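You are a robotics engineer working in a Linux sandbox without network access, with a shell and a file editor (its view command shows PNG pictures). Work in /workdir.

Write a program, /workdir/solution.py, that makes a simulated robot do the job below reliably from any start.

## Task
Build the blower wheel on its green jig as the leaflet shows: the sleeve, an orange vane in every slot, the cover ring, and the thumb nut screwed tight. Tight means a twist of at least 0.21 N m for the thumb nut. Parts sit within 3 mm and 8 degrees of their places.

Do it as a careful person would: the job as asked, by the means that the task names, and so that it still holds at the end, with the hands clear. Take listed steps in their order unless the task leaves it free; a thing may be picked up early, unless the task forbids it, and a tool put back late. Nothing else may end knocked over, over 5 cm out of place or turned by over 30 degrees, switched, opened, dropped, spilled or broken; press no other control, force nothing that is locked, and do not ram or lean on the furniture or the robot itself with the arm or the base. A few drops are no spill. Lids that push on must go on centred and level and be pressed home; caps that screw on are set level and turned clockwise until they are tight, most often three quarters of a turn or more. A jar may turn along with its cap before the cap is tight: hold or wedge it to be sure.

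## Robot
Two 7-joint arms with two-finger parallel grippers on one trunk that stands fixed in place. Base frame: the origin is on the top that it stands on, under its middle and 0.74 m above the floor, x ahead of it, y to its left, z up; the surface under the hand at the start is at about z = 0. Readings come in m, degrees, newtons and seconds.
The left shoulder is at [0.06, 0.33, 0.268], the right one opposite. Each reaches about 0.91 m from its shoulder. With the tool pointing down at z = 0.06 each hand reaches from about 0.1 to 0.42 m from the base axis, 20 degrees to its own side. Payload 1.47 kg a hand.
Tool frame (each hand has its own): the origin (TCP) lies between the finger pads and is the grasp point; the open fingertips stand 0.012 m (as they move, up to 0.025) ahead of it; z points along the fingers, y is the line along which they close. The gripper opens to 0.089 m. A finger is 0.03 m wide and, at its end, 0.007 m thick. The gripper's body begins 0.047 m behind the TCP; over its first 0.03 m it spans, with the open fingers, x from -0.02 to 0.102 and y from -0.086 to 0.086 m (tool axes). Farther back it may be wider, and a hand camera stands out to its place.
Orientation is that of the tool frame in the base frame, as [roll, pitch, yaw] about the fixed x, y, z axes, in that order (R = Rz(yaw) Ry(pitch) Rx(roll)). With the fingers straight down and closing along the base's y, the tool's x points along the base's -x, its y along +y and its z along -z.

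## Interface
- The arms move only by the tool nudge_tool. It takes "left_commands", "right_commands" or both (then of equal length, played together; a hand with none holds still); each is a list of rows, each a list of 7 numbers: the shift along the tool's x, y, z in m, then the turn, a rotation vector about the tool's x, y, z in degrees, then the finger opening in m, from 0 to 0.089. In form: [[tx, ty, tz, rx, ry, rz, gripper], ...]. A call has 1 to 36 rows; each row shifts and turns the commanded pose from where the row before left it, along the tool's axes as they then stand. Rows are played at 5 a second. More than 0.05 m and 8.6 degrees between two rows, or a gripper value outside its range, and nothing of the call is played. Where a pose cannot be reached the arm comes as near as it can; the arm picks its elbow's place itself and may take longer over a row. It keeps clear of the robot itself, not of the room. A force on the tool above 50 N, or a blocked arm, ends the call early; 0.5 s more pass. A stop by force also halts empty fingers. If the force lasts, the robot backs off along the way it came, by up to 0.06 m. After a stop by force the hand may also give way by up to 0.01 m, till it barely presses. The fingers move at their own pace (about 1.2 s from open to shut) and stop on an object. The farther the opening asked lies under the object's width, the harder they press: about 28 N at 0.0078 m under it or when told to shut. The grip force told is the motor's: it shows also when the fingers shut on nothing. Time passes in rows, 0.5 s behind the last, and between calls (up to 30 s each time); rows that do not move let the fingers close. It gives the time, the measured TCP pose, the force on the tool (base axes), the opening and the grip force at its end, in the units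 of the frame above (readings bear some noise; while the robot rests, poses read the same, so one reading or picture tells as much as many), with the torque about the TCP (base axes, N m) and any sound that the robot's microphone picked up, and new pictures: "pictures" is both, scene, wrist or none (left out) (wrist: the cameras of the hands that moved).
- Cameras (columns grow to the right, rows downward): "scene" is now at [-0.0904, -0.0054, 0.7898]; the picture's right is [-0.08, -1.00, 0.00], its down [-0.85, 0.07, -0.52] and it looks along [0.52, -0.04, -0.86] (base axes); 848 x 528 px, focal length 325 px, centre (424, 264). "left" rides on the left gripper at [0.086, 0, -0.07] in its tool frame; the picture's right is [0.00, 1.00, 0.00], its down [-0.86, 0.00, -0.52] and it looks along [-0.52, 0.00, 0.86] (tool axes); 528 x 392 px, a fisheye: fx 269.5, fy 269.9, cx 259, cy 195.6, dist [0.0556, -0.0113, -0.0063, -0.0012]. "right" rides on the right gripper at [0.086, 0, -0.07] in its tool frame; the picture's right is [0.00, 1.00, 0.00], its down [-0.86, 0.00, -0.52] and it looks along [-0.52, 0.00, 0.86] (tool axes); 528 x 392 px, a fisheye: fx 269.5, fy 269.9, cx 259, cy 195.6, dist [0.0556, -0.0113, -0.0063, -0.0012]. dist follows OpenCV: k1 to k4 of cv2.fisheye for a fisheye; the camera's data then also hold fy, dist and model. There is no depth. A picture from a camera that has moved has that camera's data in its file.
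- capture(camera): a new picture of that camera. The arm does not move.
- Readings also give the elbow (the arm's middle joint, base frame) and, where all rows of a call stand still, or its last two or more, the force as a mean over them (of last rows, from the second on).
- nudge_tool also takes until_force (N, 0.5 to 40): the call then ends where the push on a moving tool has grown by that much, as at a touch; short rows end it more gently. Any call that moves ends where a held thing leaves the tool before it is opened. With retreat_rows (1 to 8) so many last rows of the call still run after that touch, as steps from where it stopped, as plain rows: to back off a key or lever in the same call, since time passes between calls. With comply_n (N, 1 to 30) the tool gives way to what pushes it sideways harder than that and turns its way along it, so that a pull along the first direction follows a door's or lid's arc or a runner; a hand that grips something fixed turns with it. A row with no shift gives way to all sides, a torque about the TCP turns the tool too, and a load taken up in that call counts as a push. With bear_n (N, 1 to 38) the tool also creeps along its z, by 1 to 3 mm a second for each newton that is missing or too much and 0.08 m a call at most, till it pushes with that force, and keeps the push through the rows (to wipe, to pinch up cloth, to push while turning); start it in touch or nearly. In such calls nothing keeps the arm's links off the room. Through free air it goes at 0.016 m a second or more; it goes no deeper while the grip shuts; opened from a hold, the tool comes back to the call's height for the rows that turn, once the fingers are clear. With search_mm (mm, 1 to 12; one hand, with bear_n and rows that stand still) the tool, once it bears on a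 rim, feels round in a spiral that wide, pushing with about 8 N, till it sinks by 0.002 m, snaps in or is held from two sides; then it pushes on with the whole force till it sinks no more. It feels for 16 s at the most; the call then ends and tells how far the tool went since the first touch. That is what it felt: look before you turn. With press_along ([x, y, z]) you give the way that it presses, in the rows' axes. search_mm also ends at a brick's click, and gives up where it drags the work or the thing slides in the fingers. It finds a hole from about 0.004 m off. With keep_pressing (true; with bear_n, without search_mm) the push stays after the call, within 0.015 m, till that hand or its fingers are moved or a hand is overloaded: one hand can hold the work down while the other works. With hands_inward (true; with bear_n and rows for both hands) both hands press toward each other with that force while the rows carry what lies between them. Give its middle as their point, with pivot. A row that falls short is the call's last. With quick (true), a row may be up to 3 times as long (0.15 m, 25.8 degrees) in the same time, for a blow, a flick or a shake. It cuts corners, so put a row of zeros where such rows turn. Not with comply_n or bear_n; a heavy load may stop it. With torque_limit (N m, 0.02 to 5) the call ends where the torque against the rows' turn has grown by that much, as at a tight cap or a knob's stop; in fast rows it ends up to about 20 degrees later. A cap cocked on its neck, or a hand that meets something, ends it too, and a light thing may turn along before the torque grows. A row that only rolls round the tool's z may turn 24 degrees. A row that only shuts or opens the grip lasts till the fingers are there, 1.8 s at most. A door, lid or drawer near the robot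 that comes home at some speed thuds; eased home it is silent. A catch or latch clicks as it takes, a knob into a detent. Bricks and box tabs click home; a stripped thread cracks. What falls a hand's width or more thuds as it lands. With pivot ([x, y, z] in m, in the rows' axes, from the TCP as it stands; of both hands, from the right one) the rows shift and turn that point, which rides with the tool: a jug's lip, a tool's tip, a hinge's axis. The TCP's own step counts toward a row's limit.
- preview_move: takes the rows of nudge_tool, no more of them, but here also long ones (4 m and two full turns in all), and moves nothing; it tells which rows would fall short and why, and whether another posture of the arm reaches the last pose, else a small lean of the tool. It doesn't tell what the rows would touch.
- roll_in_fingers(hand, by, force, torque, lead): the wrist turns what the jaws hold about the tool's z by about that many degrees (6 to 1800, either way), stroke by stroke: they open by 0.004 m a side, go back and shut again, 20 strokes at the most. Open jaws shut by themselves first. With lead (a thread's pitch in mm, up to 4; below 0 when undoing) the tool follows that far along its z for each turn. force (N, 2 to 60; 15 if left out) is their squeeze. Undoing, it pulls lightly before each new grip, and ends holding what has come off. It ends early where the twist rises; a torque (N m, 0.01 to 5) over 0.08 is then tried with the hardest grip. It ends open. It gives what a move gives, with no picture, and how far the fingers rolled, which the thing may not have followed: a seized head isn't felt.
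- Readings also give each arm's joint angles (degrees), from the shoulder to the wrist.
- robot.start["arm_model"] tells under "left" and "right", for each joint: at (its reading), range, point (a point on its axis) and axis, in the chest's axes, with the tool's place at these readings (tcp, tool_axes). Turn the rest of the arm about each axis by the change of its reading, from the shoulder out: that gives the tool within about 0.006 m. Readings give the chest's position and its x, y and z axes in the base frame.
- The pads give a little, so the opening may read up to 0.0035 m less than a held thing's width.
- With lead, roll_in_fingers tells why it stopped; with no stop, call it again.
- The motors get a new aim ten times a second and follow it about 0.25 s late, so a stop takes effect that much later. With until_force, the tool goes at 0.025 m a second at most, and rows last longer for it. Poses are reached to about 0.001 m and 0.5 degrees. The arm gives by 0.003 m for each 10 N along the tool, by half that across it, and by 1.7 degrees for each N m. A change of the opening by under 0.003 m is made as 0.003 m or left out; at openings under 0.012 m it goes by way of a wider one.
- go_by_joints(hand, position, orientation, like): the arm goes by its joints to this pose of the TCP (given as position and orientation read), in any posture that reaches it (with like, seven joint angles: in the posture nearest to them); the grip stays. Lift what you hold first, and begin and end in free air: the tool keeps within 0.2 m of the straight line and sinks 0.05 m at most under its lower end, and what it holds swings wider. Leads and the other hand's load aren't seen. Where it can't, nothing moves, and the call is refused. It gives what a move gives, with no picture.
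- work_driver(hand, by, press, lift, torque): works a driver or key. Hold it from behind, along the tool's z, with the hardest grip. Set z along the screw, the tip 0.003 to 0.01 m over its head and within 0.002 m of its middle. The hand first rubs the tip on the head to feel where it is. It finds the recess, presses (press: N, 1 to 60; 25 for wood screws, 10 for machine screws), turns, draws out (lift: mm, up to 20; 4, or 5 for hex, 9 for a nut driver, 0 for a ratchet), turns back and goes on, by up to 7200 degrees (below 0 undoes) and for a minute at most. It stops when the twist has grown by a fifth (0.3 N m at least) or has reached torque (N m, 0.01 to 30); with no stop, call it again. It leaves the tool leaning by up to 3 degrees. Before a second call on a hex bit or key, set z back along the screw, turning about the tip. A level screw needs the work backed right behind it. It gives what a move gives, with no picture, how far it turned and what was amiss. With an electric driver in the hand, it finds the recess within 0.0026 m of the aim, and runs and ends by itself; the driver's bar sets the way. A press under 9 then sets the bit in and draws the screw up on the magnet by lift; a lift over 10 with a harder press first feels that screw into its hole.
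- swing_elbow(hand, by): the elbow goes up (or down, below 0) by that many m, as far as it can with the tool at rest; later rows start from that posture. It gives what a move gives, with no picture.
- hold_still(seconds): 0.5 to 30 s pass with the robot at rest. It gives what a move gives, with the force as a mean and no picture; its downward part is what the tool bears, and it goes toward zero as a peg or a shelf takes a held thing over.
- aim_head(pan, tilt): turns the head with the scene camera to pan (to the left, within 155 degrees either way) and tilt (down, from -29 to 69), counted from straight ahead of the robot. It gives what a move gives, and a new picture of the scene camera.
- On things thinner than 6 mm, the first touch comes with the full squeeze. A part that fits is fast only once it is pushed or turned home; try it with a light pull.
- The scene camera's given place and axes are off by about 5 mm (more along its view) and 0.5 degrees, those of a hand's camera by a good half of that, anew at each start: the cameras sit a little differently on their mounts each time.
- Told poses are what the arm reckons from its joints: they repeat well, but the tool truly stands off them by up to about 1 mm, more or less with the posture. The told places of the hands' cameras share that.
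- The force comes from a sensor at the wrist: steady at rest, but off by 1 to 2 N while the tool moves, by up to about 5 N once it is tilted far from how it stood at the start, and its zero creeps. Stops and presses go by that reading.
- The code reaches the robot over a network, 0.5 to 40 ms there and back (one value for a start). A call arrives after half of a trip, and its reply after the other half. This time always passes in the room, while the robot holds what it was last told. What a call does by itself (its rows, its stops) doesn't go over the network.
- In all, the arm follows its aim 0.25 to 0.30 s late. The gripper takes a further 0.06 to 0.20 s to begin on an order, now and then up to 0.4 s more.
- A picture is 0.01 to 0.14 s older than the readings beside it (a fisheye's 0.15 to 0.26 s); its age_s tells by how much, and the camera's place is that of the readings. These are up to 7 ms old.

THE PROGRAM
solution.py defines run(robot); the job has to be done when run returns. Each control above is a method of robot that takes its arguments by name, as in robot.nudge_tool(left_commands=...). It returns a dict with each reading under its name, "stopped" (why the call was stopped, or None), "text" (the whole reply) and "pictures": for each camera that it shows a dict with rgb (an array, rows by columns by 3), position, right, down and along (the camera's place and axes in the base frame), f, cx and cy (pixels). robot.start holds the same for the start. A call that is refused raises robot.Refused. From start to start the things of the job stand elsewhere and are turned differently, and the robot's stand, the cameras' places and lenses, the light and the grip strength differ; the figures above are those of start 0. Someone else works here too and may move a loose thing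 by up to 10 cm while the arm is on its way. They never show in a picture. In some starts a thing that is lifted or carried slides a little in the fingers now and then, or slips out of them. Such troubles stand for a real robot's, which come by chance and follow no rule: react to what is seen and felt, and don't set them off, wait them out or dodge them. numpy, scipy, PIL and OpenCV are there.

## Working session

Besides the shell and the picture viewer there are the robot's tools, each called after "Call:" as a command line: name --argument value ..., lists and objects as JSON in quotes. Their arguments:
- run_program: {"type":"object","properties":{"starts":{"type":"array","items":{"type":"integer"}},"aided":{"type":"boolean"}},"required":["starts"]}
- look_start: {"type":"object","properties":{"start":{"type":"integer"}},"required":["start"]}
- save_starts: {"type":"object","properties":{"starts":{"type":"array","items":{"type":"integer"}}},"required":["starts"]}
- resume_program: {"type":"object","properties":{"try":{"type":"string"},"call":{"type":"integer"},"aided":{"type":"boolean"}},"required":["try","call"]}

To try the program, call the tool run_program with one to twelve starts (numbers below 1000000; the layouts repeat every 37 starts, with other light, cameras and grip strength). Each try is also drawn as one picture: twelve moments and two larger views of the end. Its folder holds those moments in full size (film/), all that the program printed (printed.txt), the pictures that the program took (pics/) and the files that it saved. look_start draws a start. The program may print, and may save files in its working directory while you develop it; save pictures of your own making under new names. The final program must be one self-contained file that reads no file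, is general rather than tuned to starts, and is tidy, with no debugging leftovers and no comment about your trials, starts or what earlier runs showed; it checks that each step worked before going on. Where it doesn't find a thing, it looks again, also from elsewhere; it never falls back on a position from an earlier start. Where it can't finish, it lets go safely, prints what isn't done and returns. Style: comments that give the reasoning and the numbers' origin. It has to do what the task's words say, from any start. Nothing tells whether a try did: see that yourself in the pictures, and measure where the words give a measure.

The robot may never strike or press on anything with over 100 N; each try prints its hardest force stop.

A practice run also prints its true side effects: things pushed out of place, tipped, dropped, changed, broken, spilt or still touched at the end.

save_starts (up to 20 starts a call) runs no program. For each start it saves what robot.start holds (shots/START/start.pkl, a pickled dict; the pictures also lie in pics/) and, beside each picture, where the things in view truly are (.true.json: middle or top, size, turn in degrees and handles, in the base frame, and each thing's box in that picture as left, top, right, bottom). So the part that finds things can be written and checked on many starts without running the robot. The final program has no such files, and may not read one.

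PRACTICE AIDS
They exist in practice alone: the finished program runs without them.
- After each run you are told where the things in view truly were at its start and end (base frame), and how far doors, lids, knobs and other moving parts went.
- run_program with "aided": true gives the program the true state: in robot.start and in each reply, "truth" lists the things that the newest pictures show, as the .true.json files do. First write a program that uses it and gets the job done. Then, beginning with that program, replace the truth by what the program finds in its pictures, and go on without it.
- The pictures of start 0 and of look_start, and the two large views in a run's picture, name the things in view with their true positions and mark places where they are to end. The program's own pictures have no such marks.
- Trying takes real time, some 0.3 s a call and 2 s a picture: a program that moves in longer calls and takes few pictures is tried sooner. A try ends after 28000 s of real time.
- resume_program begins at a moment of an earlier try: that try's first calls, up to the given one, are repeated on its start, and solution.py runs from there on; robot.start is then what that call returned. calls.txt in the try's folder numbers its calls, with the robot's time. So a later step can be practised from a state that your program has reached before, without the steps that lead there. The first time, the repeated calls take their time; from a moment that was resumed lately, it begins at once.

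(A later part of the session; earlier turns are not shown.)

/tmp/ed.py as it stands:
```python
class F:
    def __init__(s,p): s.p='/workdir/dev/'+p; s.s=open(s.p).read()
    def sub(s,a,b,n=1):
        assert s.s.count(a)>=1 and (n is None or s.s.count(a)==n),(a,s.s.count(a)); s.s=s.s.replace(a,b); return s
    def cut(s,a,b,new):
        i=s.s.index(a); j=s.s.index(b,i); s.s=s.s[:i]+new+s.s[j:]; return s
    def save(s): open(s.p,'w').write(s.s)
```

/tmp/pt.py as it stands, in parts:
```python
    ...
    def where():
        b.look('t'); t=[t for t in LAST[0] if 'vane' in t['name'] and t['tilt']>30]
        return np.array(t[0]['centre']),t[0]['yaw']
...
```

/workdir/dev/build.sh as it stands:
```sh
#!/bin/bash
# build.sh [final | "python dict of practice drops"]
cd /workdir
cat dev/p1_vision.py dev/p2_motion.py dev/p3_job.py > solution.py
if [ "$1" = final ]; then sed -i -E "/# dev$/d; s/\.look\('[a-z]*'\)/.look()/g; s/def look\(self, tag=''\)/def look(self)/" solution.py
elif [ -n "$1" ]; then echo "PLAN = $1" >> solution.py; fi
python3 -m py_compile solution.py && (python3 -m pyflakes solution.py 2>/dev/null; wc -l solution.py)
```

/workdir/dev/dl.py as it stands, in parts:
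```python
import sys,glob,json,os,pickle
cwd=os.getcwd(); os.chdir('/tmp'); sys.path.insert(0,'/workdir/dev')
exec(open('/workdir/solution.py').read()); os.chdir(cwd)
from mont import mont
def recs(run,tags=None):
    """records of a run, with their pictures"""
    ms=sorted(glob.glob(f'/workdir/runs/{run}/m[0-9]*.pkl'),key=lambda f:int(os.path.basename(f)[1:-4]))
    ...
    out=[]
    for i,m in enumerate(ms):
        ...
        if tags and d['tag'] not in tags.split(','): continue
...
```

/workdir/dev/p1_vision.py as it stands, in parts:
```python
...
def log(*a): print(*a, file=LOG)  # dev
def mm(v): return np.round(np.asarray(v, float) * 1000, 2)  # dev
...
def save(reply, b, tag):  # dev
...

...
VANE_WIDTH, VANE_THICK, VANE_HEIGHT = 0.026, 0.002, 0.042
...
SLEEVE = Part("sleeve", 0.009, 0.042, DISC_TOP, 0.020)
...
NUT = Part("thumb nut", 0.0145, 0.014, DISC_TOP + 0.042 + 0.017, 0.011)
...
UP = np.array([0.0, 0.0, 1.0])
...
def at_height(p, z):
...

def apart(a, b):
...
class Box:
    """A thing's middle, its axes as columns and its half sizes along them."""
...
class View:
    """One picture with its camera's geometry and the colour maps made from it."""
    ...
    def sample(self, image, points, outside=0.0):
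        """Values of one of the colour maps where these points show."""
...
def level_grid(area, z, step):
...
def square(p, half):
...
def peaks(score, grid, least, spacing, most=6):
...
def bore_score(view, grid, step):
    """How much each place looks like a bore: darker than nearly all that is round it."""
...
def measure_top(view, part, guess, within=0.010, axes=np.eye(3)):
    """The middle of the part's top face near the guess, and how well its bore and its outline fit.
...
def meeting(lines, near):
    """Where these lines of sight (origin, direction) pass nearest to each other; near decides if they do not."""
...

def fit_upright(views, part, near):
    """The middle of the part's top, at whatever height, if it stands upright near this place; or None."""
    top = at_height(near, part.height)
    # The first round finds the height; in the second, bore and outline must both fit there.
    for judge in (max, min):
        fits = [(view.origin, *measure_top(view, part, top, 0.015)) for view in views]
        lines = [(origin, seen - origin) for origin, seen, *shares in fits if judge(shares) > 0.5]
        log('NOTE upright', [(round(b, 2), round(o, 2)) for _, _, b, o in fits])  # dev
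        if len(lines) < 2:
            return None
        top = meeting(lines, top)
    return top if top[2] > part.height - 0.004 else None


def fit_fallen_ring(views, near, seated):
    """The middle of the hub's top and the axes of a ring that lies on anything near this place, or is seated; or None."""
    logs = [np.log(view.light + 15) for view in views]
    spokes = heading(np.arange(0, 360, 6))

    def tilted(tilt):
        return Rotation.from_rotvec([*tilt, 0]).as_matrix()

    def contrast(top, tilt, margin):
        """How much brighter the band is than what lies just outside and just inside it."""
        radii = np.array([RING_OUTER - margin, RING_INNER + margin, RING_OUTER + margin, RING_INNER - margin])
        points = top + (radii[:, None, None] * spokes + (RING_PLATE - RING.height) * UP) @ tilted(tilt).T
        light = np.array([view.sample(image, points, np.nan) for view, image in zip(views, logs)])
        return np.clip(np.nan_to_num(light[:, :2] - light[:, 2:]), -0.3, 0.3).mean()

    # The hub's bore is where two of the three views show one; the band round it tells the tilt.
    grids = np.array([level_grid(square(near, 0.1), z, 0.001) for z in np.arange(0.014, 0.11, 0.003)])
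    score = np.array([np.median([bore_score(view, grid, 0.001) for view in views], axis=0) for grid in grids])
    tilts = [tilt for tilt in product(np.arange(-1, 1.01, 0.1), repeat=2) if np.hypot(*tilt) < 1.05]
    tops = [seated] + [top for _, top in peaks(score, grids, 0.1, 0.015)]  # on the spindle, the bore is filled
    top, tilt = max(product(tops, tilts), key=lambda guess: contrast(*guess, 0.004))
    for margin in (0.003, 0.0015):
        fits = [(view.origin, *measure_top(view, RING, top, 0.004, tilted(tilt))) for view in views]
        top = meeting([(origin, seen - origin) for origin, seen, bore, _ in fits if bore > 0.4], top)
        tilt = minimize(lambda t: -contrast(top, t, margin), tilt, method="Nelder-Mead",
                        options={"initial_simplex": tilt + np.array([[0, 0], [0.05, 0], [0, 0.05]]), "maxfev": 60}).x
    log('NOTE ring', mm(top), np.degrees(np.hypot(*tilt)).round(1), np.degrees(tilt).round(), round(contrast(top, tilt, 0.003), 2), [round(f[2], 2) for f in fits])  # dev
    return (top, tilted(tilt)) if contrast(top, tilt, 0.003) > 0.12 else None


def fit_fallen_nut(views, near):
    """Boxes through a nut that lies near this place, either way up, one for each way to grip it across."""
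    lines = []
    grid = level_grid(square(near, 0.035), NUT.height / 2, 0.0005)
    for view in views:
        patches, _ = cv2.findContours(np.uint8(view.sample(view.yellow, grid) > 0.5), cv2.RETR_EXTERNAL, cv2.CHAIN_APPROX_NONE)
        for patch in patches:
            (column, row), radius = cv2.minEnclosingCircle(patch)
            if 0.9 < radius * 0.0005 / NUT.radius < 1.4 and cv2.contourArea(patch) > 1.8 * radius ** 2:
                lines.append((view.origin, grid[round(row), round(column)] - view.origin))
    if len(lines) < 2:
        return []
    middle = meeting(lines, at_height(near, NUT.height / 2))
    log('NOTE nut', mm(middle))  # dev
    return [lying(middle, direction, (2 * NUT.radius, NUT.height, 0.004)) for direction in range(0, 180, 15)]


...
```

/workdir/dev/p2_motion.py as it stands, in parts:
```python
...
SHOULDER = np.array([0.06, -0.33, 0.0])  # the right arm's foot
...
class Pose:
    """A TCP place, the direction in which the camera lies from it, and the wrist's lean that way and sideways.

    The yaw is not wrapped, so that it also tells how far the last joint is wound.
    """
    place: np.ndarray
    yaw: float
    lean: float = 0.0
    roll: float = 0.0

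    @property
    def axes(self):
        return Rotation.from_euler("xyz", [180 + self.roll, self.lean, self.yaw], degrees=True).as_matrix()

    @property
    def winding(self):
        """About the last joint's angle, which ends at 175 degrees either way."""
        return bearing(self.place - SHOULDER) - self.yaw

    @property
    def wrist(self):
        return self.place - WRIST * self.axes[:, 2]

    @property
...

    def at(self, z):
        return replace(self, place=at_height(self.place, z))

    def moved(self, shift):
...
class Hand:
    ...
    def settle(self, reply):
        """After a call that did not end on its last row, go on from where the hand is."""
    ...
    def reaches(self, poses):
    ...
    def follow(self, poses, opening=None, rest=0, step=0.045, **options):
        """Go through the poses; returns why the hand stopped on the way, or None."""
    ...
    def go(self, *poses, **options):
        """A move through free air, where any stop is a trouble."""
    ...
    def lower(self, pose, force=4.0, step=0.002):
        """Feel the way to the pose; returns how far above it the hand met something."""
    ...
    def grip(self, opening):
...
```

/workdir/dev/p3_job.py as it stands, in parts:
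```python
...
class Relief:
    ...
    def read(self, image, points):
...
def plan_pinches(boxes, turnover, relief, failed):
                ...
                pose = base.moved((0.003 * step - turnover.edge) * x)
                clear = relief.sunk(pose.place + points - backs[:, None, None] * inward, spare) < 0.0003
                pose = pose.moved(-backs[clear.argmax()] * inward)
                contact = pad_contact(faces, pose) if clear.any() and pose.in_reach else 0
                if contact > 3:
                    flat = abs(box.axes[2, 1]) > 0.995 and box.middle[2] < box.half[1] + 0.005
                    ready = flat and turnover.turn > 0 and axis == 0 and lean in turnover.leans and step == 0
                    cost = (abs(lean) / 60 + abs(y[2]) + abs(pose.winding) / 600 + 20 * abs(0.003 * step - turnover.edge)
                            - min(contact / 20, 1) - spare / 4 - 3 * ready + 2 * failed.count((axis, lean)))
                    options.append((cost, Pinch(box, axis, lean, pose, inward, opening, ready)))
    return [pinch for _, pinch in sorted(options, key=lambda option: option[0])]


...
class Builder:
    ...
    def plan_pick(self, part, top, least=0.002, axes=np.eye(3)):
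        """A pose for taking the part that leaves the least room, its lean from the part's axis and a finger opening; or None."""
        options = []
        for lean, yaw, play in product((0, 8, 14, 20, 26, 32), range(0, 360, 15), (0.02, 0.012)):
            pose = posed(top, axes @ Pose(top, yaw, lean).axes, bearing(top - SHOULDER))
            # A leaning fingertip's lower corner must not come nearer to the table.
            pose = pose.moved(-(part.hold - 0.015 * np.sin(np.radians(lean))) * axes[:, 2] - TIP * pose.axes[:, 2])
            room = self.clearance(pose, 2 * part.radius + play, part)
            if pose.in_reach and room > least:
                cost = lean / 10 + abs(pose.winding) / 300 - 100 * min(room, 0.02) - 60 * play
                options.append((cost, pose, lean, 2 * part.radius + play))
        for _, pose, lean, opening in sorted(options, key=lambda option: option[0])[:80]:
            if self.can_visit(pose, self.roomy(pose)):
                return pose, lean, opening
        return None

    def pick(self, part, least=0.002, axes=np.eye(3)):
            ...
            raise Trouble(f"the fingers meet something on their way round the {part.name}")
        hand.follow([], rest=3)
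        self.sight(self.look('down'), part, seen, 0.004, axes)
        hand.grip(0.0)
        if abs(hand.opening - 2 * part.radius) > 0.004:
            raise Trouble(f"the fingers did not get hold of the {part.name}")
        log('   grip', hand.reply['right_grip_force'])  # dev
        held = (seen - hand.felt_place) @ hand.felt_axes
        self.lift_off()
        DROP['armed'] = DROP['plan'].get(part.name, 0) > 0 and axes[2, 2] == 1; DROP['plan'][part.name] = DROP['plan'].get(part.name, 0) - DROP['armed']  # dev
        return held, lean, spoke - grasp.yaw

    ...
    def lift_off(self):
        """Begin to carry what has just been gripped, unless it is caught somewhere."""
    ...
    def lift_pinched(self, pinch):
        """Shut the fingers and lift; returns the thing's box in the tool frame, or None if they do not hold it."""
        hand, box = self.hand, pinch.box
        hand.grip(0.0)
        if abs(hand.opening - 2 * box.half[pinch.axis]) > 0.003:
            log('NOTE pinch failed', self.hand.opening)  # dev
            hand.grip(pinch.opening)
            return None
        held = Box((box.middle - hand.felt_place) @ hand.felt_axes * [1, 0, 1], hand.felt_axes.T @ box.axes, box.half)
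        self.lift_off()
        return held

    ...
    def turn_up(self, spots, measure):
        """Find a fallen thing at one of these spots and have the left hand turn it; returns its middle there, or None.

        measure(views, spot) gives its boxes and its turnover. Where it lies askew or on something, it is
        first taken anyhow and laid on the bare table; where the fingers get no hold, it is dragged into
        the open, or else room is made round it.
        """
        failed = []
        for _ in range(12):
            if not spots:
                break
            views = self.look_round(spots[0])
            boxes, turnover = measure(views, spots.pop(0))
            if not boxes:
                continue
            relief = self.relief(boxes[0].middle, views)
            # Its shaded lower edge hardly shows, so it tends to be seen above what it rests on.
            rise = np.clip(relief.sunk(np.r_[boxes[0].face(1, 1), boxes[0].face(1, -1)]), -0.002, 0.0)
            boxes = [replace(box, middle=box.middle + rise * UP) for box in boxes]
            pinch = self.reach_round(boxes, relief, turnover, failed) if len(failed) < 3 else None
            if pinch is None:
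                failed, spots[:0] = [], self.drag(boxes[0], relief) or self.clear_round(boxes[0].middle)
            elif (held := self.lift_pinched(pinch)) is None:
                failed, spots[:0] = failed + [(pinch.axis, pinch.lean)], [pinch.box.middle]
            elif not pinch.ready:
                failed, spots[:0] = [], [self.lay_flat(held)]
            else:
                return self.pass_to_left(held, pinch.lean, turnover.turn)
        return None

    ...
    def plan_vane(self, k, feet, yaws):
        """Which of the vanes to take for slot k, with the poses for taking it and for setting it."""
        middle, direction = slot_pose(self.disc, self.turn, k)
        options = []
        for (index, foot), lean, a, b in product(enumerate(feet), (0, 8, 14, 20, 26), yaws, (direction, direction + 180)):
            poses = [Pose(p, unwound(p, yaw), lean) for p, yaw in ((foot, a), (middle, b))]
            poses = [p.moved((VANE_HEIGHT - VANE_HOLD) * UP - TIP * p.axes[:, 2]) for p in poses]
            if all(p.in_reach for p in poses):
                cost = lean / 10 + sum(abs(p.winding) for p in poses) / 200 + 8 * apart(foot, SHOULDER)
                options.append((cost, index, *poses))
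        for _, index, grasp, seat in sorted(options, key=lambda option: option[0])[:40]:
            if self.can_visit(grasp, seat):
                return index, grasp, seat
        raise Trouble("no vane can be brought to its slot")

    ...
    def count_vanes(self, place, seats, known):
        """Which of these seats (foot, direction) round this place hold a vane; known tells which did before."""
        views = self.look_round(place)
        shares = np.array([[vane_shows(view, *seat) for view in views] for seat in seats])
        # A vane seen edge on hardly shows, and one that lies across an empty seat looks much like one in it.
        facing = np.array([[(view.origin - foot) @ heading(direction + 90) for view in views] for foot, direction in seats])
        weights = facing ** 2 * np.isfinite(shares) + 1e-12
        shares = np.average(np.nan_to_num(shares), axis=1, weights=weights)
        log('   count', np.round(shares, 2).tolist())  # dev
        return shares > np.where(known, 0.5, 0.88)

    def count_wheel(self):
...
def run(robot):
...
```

View /tmp/m.png

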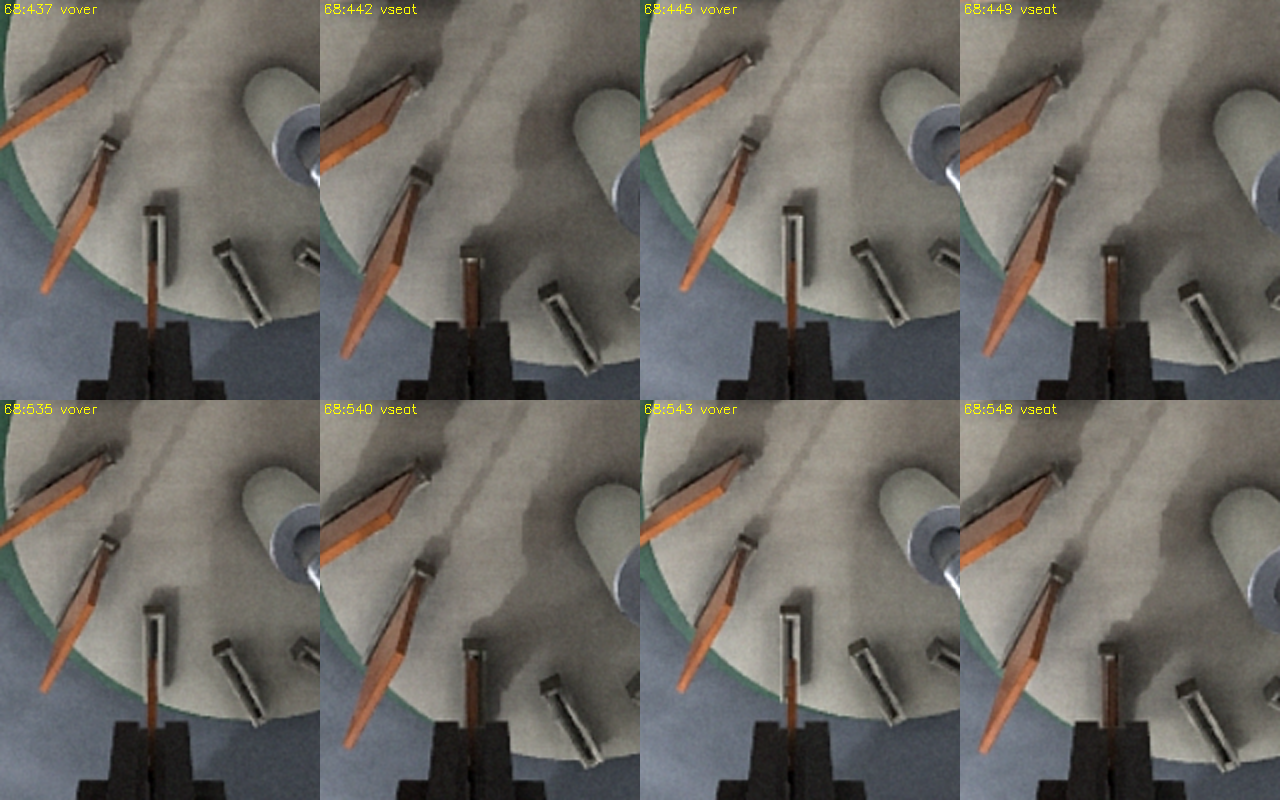

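```bash
cd /workdir && grep -E "^  (439|440|447|537|538|545|546|553|554) " runs/051_start68/log.txt | sed -E 's/ +/ /g; s/T=\[[^]]*\] //' | cut -c1-260; grep -E "^(439|447) " runs/051_start68/calls.txt | cut -c1-400; grep -n -A6 "VANE 6" runs/051_start68/log.txt | tail -8 | sed -E 's/ +/ /g; s/T=\[[^]]*\] //' | cut -c1-170; python3 - <<'E'
import re,glob,numpy as np
# insertions by distance from the shoulder: first-try outcome
rows=[]
for f in sorted(glob.glob('/workdir/runs/0[345]*_start*/log.txt')):
    L=open(f).read().split('\n')
    for i,l in enumerate(L):
        if l.startswith('   VANE') and i+2<len(L):
            m=re.search(r'p=\[\s*(\S+)\s+(\S+)\s+(\S+?)\s*\] y=(\S+) l=(\S+) .*q7=(\S+)(.*)',L[i+1])
            if m and L[i+2].startswith('   left'):
                x,y,z,yaw,lean,q=map(float,m.groups()[:6]); w=np.array([x-60,y+330])+265*np.sin(np.radians(lean))*np.array([np.cos(np.radians(yaw)),np.sin(np.radians(yaw))])
                rows.append((np.hypot(*w),lean,float(L[i+2].split()[1]),'stopped' in m.group(7),q-(np.degrees(np.arctan2(y+330,x-60))-yaw),f.split('/')[3]))
for lo,hi in((0,185),(185,195),(195,205),(205,220),(220,260),(260,500)):
    s=[r for r in rows if lo<r[0]<=hi]; print(lo,hi,len(s),'caught',sum(r[2]>2 for r in s),'no force stop',[(r[5],round(r[4])) for r in s if not r[3]][:6])
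E
```

```text
 439 t=945 p=[ 218. -224.6 83.7] y=34 l=0 e=[ 0.3 -0.1 11.3] F=[-0.2 -0.2 0.3] op=0.0019 q7=-16.0 
 440 t=957 p=[ 217.8 -224.7 82.5] y=34 l=0 e=[-0.2 -0.1 -1.2] F=[-0.1 -0.2 0. ] op=0.0019 q7=-17.0 
 447 t=966 p=[ 218.2 -224.2 83.9] y=34 l=0 e=[ 0.4 0. 11.5] F=[-1. -1.1 3.6] op=0.0019 q7=-16.5 
 537 t=1173 p=[ 216.7 -225. 84.5] y=35 l=0 e=[-0.6 -0. 11.5] F=[ 0.2 -0.5 0.3] op=0.0019 q7=-16.7 
 538 t=1185 p=[ 216.7 -225. 84.5] y=35 l=0 e=[0. 0. 0.] F=[ 0.2 -0.6 0.2] op=0.0019 q7=-16.7 
 545 t=1195 p=[ 217.1 -224.1 84.7] y=34 l=0 e=[-0.1 0.4 11.7] F=[ 0.2 -0.5 0.4] op=0.0019 q7=-15.5 
 546 t=1198 p=[ 218.2 -224.6 84. ] y=34 l=-0 e=[ 1.1 -0.5 -0.7] F=[-0.2 -0.4 0.5] op=0.0019 q7=-18.1 stopped in row 2 (right hand): the arm was blocked (arm near the robot's body); the commanded pose is now the measured one
 553 t=1207 p=[ 217.4 -224. 83.7] y=34 l=0 e=[-0.1 0.3 10.7] F=[ 0. -1.2 0.3] op=0.0019 q7=-16.0 
 554 t=1220 p=[ 217.4 -224. 82.7] y=34 l=0 e=[ 0. 0. -1.] F=[ 0. -1. 0.3] op=0.0019 q7=-16.9 
439 944.7 s nudge_tool
447 966.4 s nudge_tool
--
776: VANE 6 lean 0
777- 677 t=1524 p=[ 217.3 -224.1 82.9] y=34 l=0 e=[ 0.5 0.2 11.7] F=[-0.3 -0.9 1.4] op=0.0019 q7=39.4 stopped in row 8 (right hand): the force on the tool changed by as m
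778- left 6.7
779- 678 t=1527 p=[ 216.8 -224.6 76.4] y=34 l=-0 e=[-0.5 -0.5 -6.5] F=[ 0.6 -0.7 1. ] op=0.0019 q7=39.5 stopped in row 2 (right hand): it sank and bears again, or is held
780- searched [-0.16 0.25 -0.2 ]
781- 679 t=1528 p=[ 217. -224.6 76.4] y=34 l=0 e=[0.2 0. 0. ] F=[ 0.2 -0.8 0.6] op=0.0019 q7=39.5 
782- 680 look vseat
0 185 11 caught 6 no force stop []
185 195 34 caught 20 no force stop [('051_start68', -16), ('051_start68', -16), ('051_start68', -16), ('051_start68', -15), ('051_start68', -16), ('051_start68', -16)]
195 205 0 caught 0 no force stop []
205 220 74 caught 35 no force stop []
220 260 184 caught 93 no force stop [('037_start10', 30)]
260 500 450 caught 211 no force stop [('037_start4', 13), ('041_start40', 50), ('051_start48', 37)]
```

```bash
cd /workdir && cat > /tmp/t_el.py <<'E'
def test(b):
    h=b.hand; h.asked=0.0
    def show(tag):
        r=h.reply; log('NOTE',tag,mm(h.felt_place),r['right_joint angles'],mm(r['right_elbow']),r['stopped'],'|',r['text'][-260:].replace('\n',' ') if 'reach' in r['text'] or 'elbow' in tag else '')
    show('start')
    p=h.pose.moved([0,0,0]); top=p.at(0.125); low=Pose(np.array([0.205,-0.2335,0.068]),p.yaw)
    # just outside the wheel, with the vane let go of first
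    h.go(top.at(0.165)); h.go(Pose(np.array([0.39,-0.13,0.165]),p.yaw)); h.lower(Pose(np.array([0.39,-0.13,0.05]),p.yaw)); h.grip(0.012); h.go(h.pose.at(0.165)); h.go(top.at(0.165),top); show('back')
    low=p.at(0.066)
    log('NOTE preview',h.reaches([low]),h.text[:200])
    log('NOTE',h.follow([low],step=0.003,until_force=5)); show('down')
    h.follow([top]); show('up')
    for by in (0.05,-0.03,-0.03):
        h.settle(b.robot.swing_elbow(hand='right',by=by)); show(f'elbow {by}')
        log('NOTE preview',h.reaches([low]),h.text[:200])
        log('NOTE',h.follow([low],step=0.003,until_force=5)); show('down')
        h.follow([top]); show('up')
E
cat > /tmp/t_el.py <<'E'
def test(b):
    h=b.hand; h.asked=0.0
    def show(tag):
        r=h.reply; log('NOTE',tag,mm(h.felt_place).round(),r['right_joint angles'],mm(r['right_elbow']).round(),r['stopped'],'|',r['text'][-200:].replace('\n',' ') if 'reach' in r['text'] or 'elbow' in tag else '')
    show('start')
    top=h.pose.at(0.105); low=top.moved([0.001,0,0]).at(0.073)
    log('NOTE preview',h.reaches([low]),h.text[:200])
    log('NOTE',h.follow([low],step=0.002,until_force=5)); show('down')
    h.follow([top]); show('up')
    for by in (0.05,-0.02,-0.03):
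        h.settle(b.robot.swing_elbow(hand='right',by=by)); show(f'elbow {by}')
        log('NOTE preview',h.reaches([low]),h.text[:200])
        log('NOTE',h.follow([low],step=0.002,until_force=5)); show('down')
        h.follow([top]); show('up')
E
python3 dev/mk.py 051_start68:437 /tmp/t_el.py
```

```text
(no output)
```

Call:
resume_program --try "051_start68" --call 437

```text
start 68: the program ran to its end; ended at 961 s after 15 calls; force stops 0; side effects: bw vane10 is still touched; picture: runs/052_start68/film.png
truly, at the start (base frame, m): orange vane middle [0.234, -0.363, 0.027], turned 0.0 degrees; orange vane middle [0.234, -0.401, 0.027], turned 0.0 degrees; orange vane middle [0.234, -0.439, 0.027], turned 0.0 degrees; orange vane middle [0.234, -0.477, 0.027], turned 0.0 degrees; orange vane middle [0.29, -0.363, 0.027], turned 0.0 degrees; orange vane middle [0.29, -0.401, 0.027], turned 0.0 degrees; orange vane middle [0.29, -0.439, 0.027], turned 0.0 degrees; orange vane middle [0.29, -0.477, 0.027], turned 0.0 degrees; orange vane middle [0.346, -0.363, 0.027], turned 0.0 degrees; orange vane middle [0.346, -0.401, 0.027], turned 0.0 degrees; orange vane middle [0.346, -0.439, 0.027], turned 0.0 degrees; orange vane middle [0.346, -0.477, 0.027], turned 0.0 degrees; spacer sleeve middle [0.387, -0.402, 0.021], turned 109.0 degrees; cover ring middle [0.336, -0.002, 0.009], turned 168.0 degrees; thumb nut middle [0.409, -0.327, 0.007], turned 110.0 degrees; leaflet middle [0.57, -0.187, 0.133], turned -88.0 degrees
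truly, at the end (base frame, m): orange vane middle [0.275, -0.167, 0.046], turned 125.0 degrees; orange vane middle [0.274, -0.283, 0.046], turned -55.0 degrees; orange vane middle [0.304, -0.275, 0.046], turned -26.0 degrees; orange vane middle [0.325, -0.196, 0.046], turned 65.0 degrees; orange vane middle [0.325, -0.254, 0.046], turned 5.0 degrees; orange vane middle [0.333, -0.225, 0.046], turned 35.0 degrees; orange vane middle [0.304, -0.175, 0.046], turned 95.0 degrees; orange vane middle [0.225, -0.196, 0.046], turned 5.0 degrees; orange vane middle [0.246, -0.175, 0.046], turned -25.0 degrees; orange vane middle [0.216, -0.226, 0.074], turned 35.0 degrees; orange vane middle [0.346, -0.439, 0.027], turned 0.0 degrees; orange vane middle [0.346, -0.477, 0.027], turned 0.0 degrees; spacer sleeve middle [0.275, -0.225, 0.046], turned -132.0 degrees; cover ring middle [0.336, -0.002, 0.009], turned 168.0 degrees; thumb nut middle [0.409, -0.326, 0.007], turned 109.0 degrees; wheel disc middle [0.275, -0.225, 0.053], turned -90.0 degrees
```

```bash
cd /workdir && grep -E "^(NOTE|CRASH)" runs/052_start68/log.txt | sed -E 's/ +/ /g; s/NOTE //' | cut -c1-380
```

```text
start [ 216. -225. 104.] [26.5, -57.6, 10.6, 179.6, 10.4, 58.0, -8.2] [-141. -420. 469.] None | 
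preview True every row is in reach
stopped in row 15 (right hand): the force on the tool changed by as much as was asked; the commanded pose now lies on the row's line, as far along as the tool got
down [ 218. -224. 77.] [80.9, -81.4, -64.8, 176.7, -64.4, 82.9, 43.1] [ 62. -620. 334.] stopped in row 15 (right hand): the force on the tool changed by as much as was asked; the commanded pose now lies on the row's line, as far along as the tool got | 
up [ 216. -225. 105.] [82.0, -83.8, -56.5, 174.8, -56.2, 86.8, 42.7] [ 63. -621. 329.] None | 
elbow 0.05 [ 216. -225. 105.] [74.1, -74.3, -49.8, 176.0, -49.0, 77.0, 36.1] [ 24. -603. 380.] None | 4.3, -49.8, 176.0, -49.0, 77.0, 36.1] right_elbow: [0.024, -0.603, 0.38] chest position: [0.0, 0.0, 0.268] chest axes: [[1.0, 0.0, 0.0], [0.0, 1.0, 0.0], [0.0, 0.0, 1.0]] head pan, tilt: [-16.8, 60.8]
preview True every row is in reach
stopped in row 13 (right hand): the force on the tool changed by as much as was asked; the commanded pose now lies on the row's line, as far along as the tool got
down [ 218. -225. 84.] [72.9, -70.2, -54.7, 177.7, -54.1, 71.6, 36.0] [ 23. -596. 396.] stopped in row 13 (right hand): the force on the tool changed by as much as was asked; the commanded pose now lies on the row's line, as far along as the tool got | 
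up [ 216. -226. 105.] [73.2, -73.9, -48.9, 176.2, -48.2, 76.5, 35.4] [ 19. -602. 382.] None | 
elbow -0.02 [ 216. -226. 105.] [77.9, -78.7, -53.2, 175.4, -52.5, 81.6, 39.2] [ 42. -614. 356.] None | 175.4, -52.5, 81.6, 39.2] right_elbow: [0.0422, -0.6141, 0.3559] chest position: [0.0, 0.0, 0.268] chest axes: [[1.0, -0.0001, 0.0], [0.0001, 1.0, 0.0], [0.0, 0.0, 1.0]] head pan, tilt: [-16.8, 60.8]
preview True every row is in reach
stopped in row 17 (right hand): the force on the tool changed by as much as was asked; the commanded pose now lies on the row's line, as far along as the tool got
down [ 217. -225. 77.] [76.3, -73.8, -60.0, 177.6, -59.5, 75.1, 39.3] [ 39. -607. 375.] stopped in row 17 (right hand): the force on the tool changed by as much as was asked; the commanded pose now lies on the row's line, as far along as the tool got | 
up [ 216. -225. 105.] [76.7, -77.7, -52.2, 175.6, -51.6, 80.5, 38.4] [ 36. -611. 362.] None | 
elbow -0.03 [ 216. -225. 105.] [81.5, -82.9, -56.0, 174.8, -55.6, 86.1, 42.3] [ 61. -620. 333.] None | -56.0, 174.8, -55.6, 86.1, 42.3] right_elbow: [0.0611, -0.6201, 0.3329] chest position: [0.0, 0.0, 0.268] chest axes: [[1.0, 0.0, 0.0], [0.0, 1.0, 0.0], [0.0, 0.0, 1.0]] head pan, tilt: [-16.8, 60.8]
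preview True every row is in reach
stopped in row 17 (right hand): the force on the tool changed by as much as was asked; the commanded pose now lies on the row's line, as far along as the tool got
down [ 218. -224. 77.] [80.1, -79.4, -63.8, 176.9, -63.3, 80.9, 42.4] [ 58. -618. 345.] stopped in row 17 (right hand): the force on the tool changed by as much as was asked; the commanded pose now lies on the row's line, as far along as the tool got | 
up [ 216. -225. 105.] [80.7, -82.3, -56.0, 174.8, -55.1, 85.2, 41.4] [ 57. -620. 336.] None | 
```

```bash
cd /workdir && python3 - <<'E'
import re,glob,numpy as np,collections
rows=[]; V=collections.defaultdict(lambda:[0,0,0])
for f in sorted(glob.glob('/workdir/runs/0[345]*_start*/log.txt')):
    L=open(f).read().split('\n')
    for i,l in enumerate(L):
        m=re.search(r'p=\[\s*(\S+)\s+(\S+)\s+(\S+?)\s*\] y=(\S+) l=(\S+) e=\[(.*?)\] F=\[(.*?)\].*q7=(\S+)(.*)',l)
        if m:
            x,y,z,yaw,lean=map(float,m.groups()[:5]); e=np.array(m.group(6).split(),float); rest=m.group(9)
            if y>150 or z>130: continue
            p=np.array([x,y,z])-e; s,c=np.sin(np.radians(lean)),np.cos(np.radians(lean))
            w=p+265*np.array([s*np.cos(np.radians(yaw)),s*np.sin(np.radians(yaw)),c])-[60,-330,268]
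            bad=(np.linalg.norm(e)>6 and not rest.strip() and 'searched' not in L[i+1]) or 'blocked' in rest
            rows.append((np.linalg.norm(w),np.hypot(*w[:2]),bad,f.split('/')[3],lean))
        if l.startswith('   VANE'):
            lean=float(l.split()[-1]); V[lean][0]+=1
            for k in L[i+1:i+9]:
                if k.startswith('   searched'): V[lean][1]+=1
                if k.startswith('   sunk'):
                    g=re.findall(r'-?\d+\.?\d*',k); V[lean][2]+= ('None' in k or float(g[1])>-0.003); break
for lo,hi in((0,190),(190,200),(200,205),(205,210),(210,215),(215,220),(220,230),(230,250),(250,600)):
    s=[r for r in rows if lo<r[0]<=hi]; print(lo,hi,len(s),dict(collections.Counter((r[3],round(r[1])) for r in s if r[2])))
print(dict(V))
E
```

```text
0 190 88 {('042_start46', 189): 2}
190 200 377 {('042_start46', 190): 1, ('042_start46', 189): 5, ('043_start46', 189): 1, ('044_start46', 189): 1}
200 205 231 {('051_start68', 190): 4, ('051_start68', 189): 6}
205 210 313 {('051_start68', 190): 1, ('051_start68', 189): 1}
210 215 188 {}
215 220 206 {}
220 230 681 {}
230 250 1547 {('033_start32', 232): 1, ('033_start32', 231): 1, ('036_start2', 230): 1, ('036_start2', 231): 1}
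250 600 10027 {('030_start24', 299): 1, ('037_start27', 412): 1, ('037_start35', 250): 1, ('037_start4', 294): 1, ('037_start4', 295): 1, ('039_start27', 333): 1, ('041_start57', 395): 1, ('042_start41', 443): 1, ('042_start52', 464): 1, ('042_start59', 423): 1}
{0.0: [640, 289, 30], 8.0: [86, 52, 2], 14.0: [42, 21, 1], 20.0: [3, 3, 0]}
```

```bash
cd /workdir && python3 - <<'E'
exec(open('/tmp/ed.py').read())
F('p2_motion.py').sub("    def at(self, z):",'''    @property
    def cramped(self):
        """With the wrist this near the shoulder (0.268 up), the folded arm may be blocked by the body."""
        return np.linalg.norm(self.wrist - at_height(SHOULDER, 0.268)) < 0.215

    def at(self, z):''').save()
f=F('p3_job.py')
f.sub("cost = lean / 10 + abs(pose.winding) / 300 - 100","cost = lean / 10 + abs(pose.winding) / 300 + 1.5 * pose.cramped - 100")
f.sub("cost = lean / 10 + sum(abs(p.winding) for p in poses) / 200 + 8","cost = lean / 10 + sum(abs(p.winding) / 200 + 1.5 * p.cramped for p in poses) + 8")
f.sub("- min(contact / 20, 1) - spare / 4 - 3 * ready","+ pose.cramped / 2 - min(contact / 20, 1) - spare / 4 - 3 * ready")
f.sub("        log('   count', np.round(shares, 2).tolist())  # dev\n        return shares > np.where(known, 0.5, 0.88)",
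      "        log('   count', np.round(shares, 2).tolist())  # dev\n        # A seated vane gives 0.7 at the least, mostly over 0.88; one that stands beside its slot gives about 0.6.\n        return shares > np.where(known, 0.66, 0.88)")
f.cut("        if abs(hand.opening - 2 * box.half[pinch.axis]) > 0.003:","        self.lift_off()\n        return held",'''        axes = hand.felt_axes.T @ box.axes
        if pinch.axis != 1 and abs(hand.opening - 2 * box.half[1]) < VANE_THICK / 2:
            axes = np.eye(3)  # it stood on its edge, and is held by its broad sides
            log('NOTE on edge')  # dev
        elif abs(hand.opening - 2 * box.half[pinch.axis]) > 0.003:
            log('NOTE pinch failed', self.hand.opening)  # dev
            hand.grip(pinch.opening)
            return None
        held = Box((box.middle - hand.felt_place) @ hand.felt_axes * [1, 0, 1], axes, box.half)
''')
f.sub("            elif not pinch.ready:\n","            elif not pinch.ready or abs(held.axes[1, 1]) > 0.5:\n")
f.save()

f=F('p1_vision.py')
f.cut("def fit_upright(","def fit_fallen_ring(",'''def spot_bores(views, near, reach):
    """Places, at any height, where two of the three views show a bore; best first."""
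    grids = np.array([level_grid(square(near, reach), z, 0.001) for z in np.arange(0.014, 0.11, 0.003)])
    score = np.array([np.median([bore_score(view, grid, 0.001) for view in views], axis=0) for grid in grids])
    return [top for _, top in peaks(score, grids, 0.1, 0.015)]


def fit_upright(views, part, near):
    """The middle of the part's top, at whatever height, if it stands upright near this place; or None."""
    for top in [at_height(near, part.height)] + spot_bores(views, near, 0.06):
        # The first round finds the height; in the second, bore and outline must both fit there.
        for judge in (max, min):
            fits = [(view.origin, *measure_top(view, part, top, 0.012)) for view in views]
            lines = [(origin, seen - origin) for origin, seen, *shares in fits if judge(shares) > 0.5]
            top = meeting(lines, top)
        if len(lines) > 1 and top[2] > part.height - 0.004:
            log('NOTE upright', mm(top), [(round(b, 2), round(o, 2)) for _, _, b, o in fits])  # dev
            return top
    return None


''')
f.cut("    # The hub's bore is where two of the three","    top, tilt = max(product(tops","""    # The hub's bore tells the place, the band round it the tilt.
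    tops = [seated] + spot_bores(views, near, 0.1)  # on the spindle, the bore is filled
    tilts = [tilt for tilt in product(np.arange(-1, 1.01, 0.1), repeat=2) if np.hypot(*tilt) < 1.05]
""")
f.cut("        patches, _ = cv2.findContours(","    if len(lines) < 2:\n        return []\n    middle",'''        patches, _ = cv2.findContours(np.uint8(view.sample(view.yellow, grid) > 0.5), cv2.RETR_EXTERNAL, cv2.CHAIN_APPROX_NONE)
        for patch in sorted(patches, key=cv2.contourArea)[-1:]:
            # Flat, it nearly fills the circle round it; on its edge, a third of it.
            (column, row), radius = cv2.minEnclosingCircle(patch)
            if 0.9 < radius * 0.0005 / NUT.radius < 1.6 and cv2.contourArea(patch) > radius ** 2:
                lines.append((view.origin, grid[round(row), round(column)] - view.origin))
''')
f.save()
E
dev/build.sh; cat > /tmp/tu.py <<'E'
import sys; sys.path.insert(0,'/workdir/dev')
from dl import *
import dl
from multiprocessing import Pool
def job(run):
    try: ds=recs(run,'round')
    except Exception: return []
    out=[]; i=0; seen=[]
    while i<len(ds)-2:
        g=ds[i:i+3]; d=g[0]
        if g[2]['n']-g[0]['n']>10 or max(apart(x['place'],d['place']) for x in g)>0.01: i+=1; continue
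        i+=3
        for part in (SLEEVE,NUT):
            T=[t for x in g for t in (x.get('truth') or []) if part.name in t['name']]
            if not T or part.name in d['loose']: continue
            t=T[0]; c=np.array(t['centre'])
            if apart(c,d['place'])>0.06 or apart(c,d['disc'])<0.004 or any(np.linalg.norm(c-s)<0.004 for s in seen): continue
            seen.append(c); V=[View(x['pic'],x['mount']) for x in g]; near=at_height(c+[0.008,0.008,0],0.014) if part is NUT else at_height(d['place'],0.042)
            top=fit_upright(V,part,near); up=t['tilt']<6 or (part is SLEEVE and t['tilt']>174)
            s=f"{run[:3]}:{run[9:]}{part.name[0]} z{c[2]*1000:.0f}t{t['tilt']}"
            if top is not None: s+=f" up{np.linalg.norm(top-part.height/2*UP-c)*1000:.1f}"+' WRONG'*(not up)
            elif up: s+=' MISSED'
            if part is NUT and top is None:
                B=fit_fallen_nut(V,near); s+=f" f{np.linalg.norm(B[0].middle-c)*1000:.1f}" if B else ' NOFIT'
            if part is NUT or up or top is not None: out.append(s)
    return out
print(*sum(Pool(2).map(job,[os.path.basename(f) for f in sorted(glob.glob('/workdir/runs/04[24]*')+glob.glob('/workdir/runs/036*')+glob.glob('/workdir/runs/051*'))]),[]),sep='; ')
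E
time python3 /tmp/tu.py
```

```text
1913 solution.py
036:3s z21t0 up0.2; 042:41s z21t0 up0.4; 042:41s z37t0 MISSED; 042:41t z89t0 up0.4; 042:52s z21t0 up0.5; 042:52s z37t0 MISSED; 042:52t z89t0 up0.2; 042:55t z7t0 up1.2; 042:57t z7t180 f1.5; 042:57t z7t180 f0.9; 042:59s z37t0 MISSED; 042:59t z89t0 up0.5; 042:62s z21t0 up0.7; 042:62t z7t180 f0.2; 044:46t z7t0 up1.6; 044:46t z7t180 f0.8; 044:50t z13t0 up1.2; 044:53t z36t164 f7.6; 051:58t z21t90 f3.5; 051:60t z12t45 f2.4; 051:60t z7t0 up1.3; 051:65t z7t0 up1.1; 051:66s z46t0 MISSED; 051:68t z35t29 f3.9; 051:68t z7t0 up1.2
real	0m28.607s
user	0m34.888s
sys	0m2.432s
```

```bash
cd /workdir; ls dev; wc -l dev/p*.py solution.py; cat dev/build.sh
```

```text
build.sh
chk.py
crop.py
dl.py
e1.py
g1.py
g2.py
g3.py
geo.py
held.py
lib0.py
mk.py
mont.py
notes.sh
p1_v2.py
p1_v4.py
p1_v5.py
p1_v6.py
p1_vision.py
p2_motion.py
p3_job.py
p3_job_v1.py
p3_job_v2.py
p3_job_v3.py
p3_job_v4.py
p3_job_v5.py
p3_job_v6.py
rep.py
strays.py
t1.py
t2.py
t3.py
   477 dev/p1_v2.py
   658 dev/p1_v4.py
   701 dev/p1_v5.py
   703 dev/p1_v6.py
   709 dev/p1_vision.py
   171 dev/p2_motion.py
  1033 dev/p3_job.py
   318 dev/p3_job_v1.py
   408 dev/p3_job_v2.py
   705 dev/p3_job_v3.py
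   805 dev/p3_job_v4.py
   926 dev/p3_job_v5.py
   992 dev/p3_job_v6.py
  1913 solution.py
 10519 total
#!/bin/bash
# build.sh [final | "python dict of practice drops"]
cd /workdir
cat dev/p1_vision.py dev/p2_motion.py dev/p3_job.py > solution.py
if [ "$1" = final ]; then sed -i -E "/# dev$/d; s/\.look\('[a-z]*'\)/.look()/g; s/def look\(self, tag=''\)/def look(self)/" solution.py
elif [ -n "$1" ]; then echo "PLAN = $1" >> solution.py; fi
python3 -m py_compile solution.py && (python3 -m pyflakes solution.py 2>/dev/null; wc -l solution.py)
```

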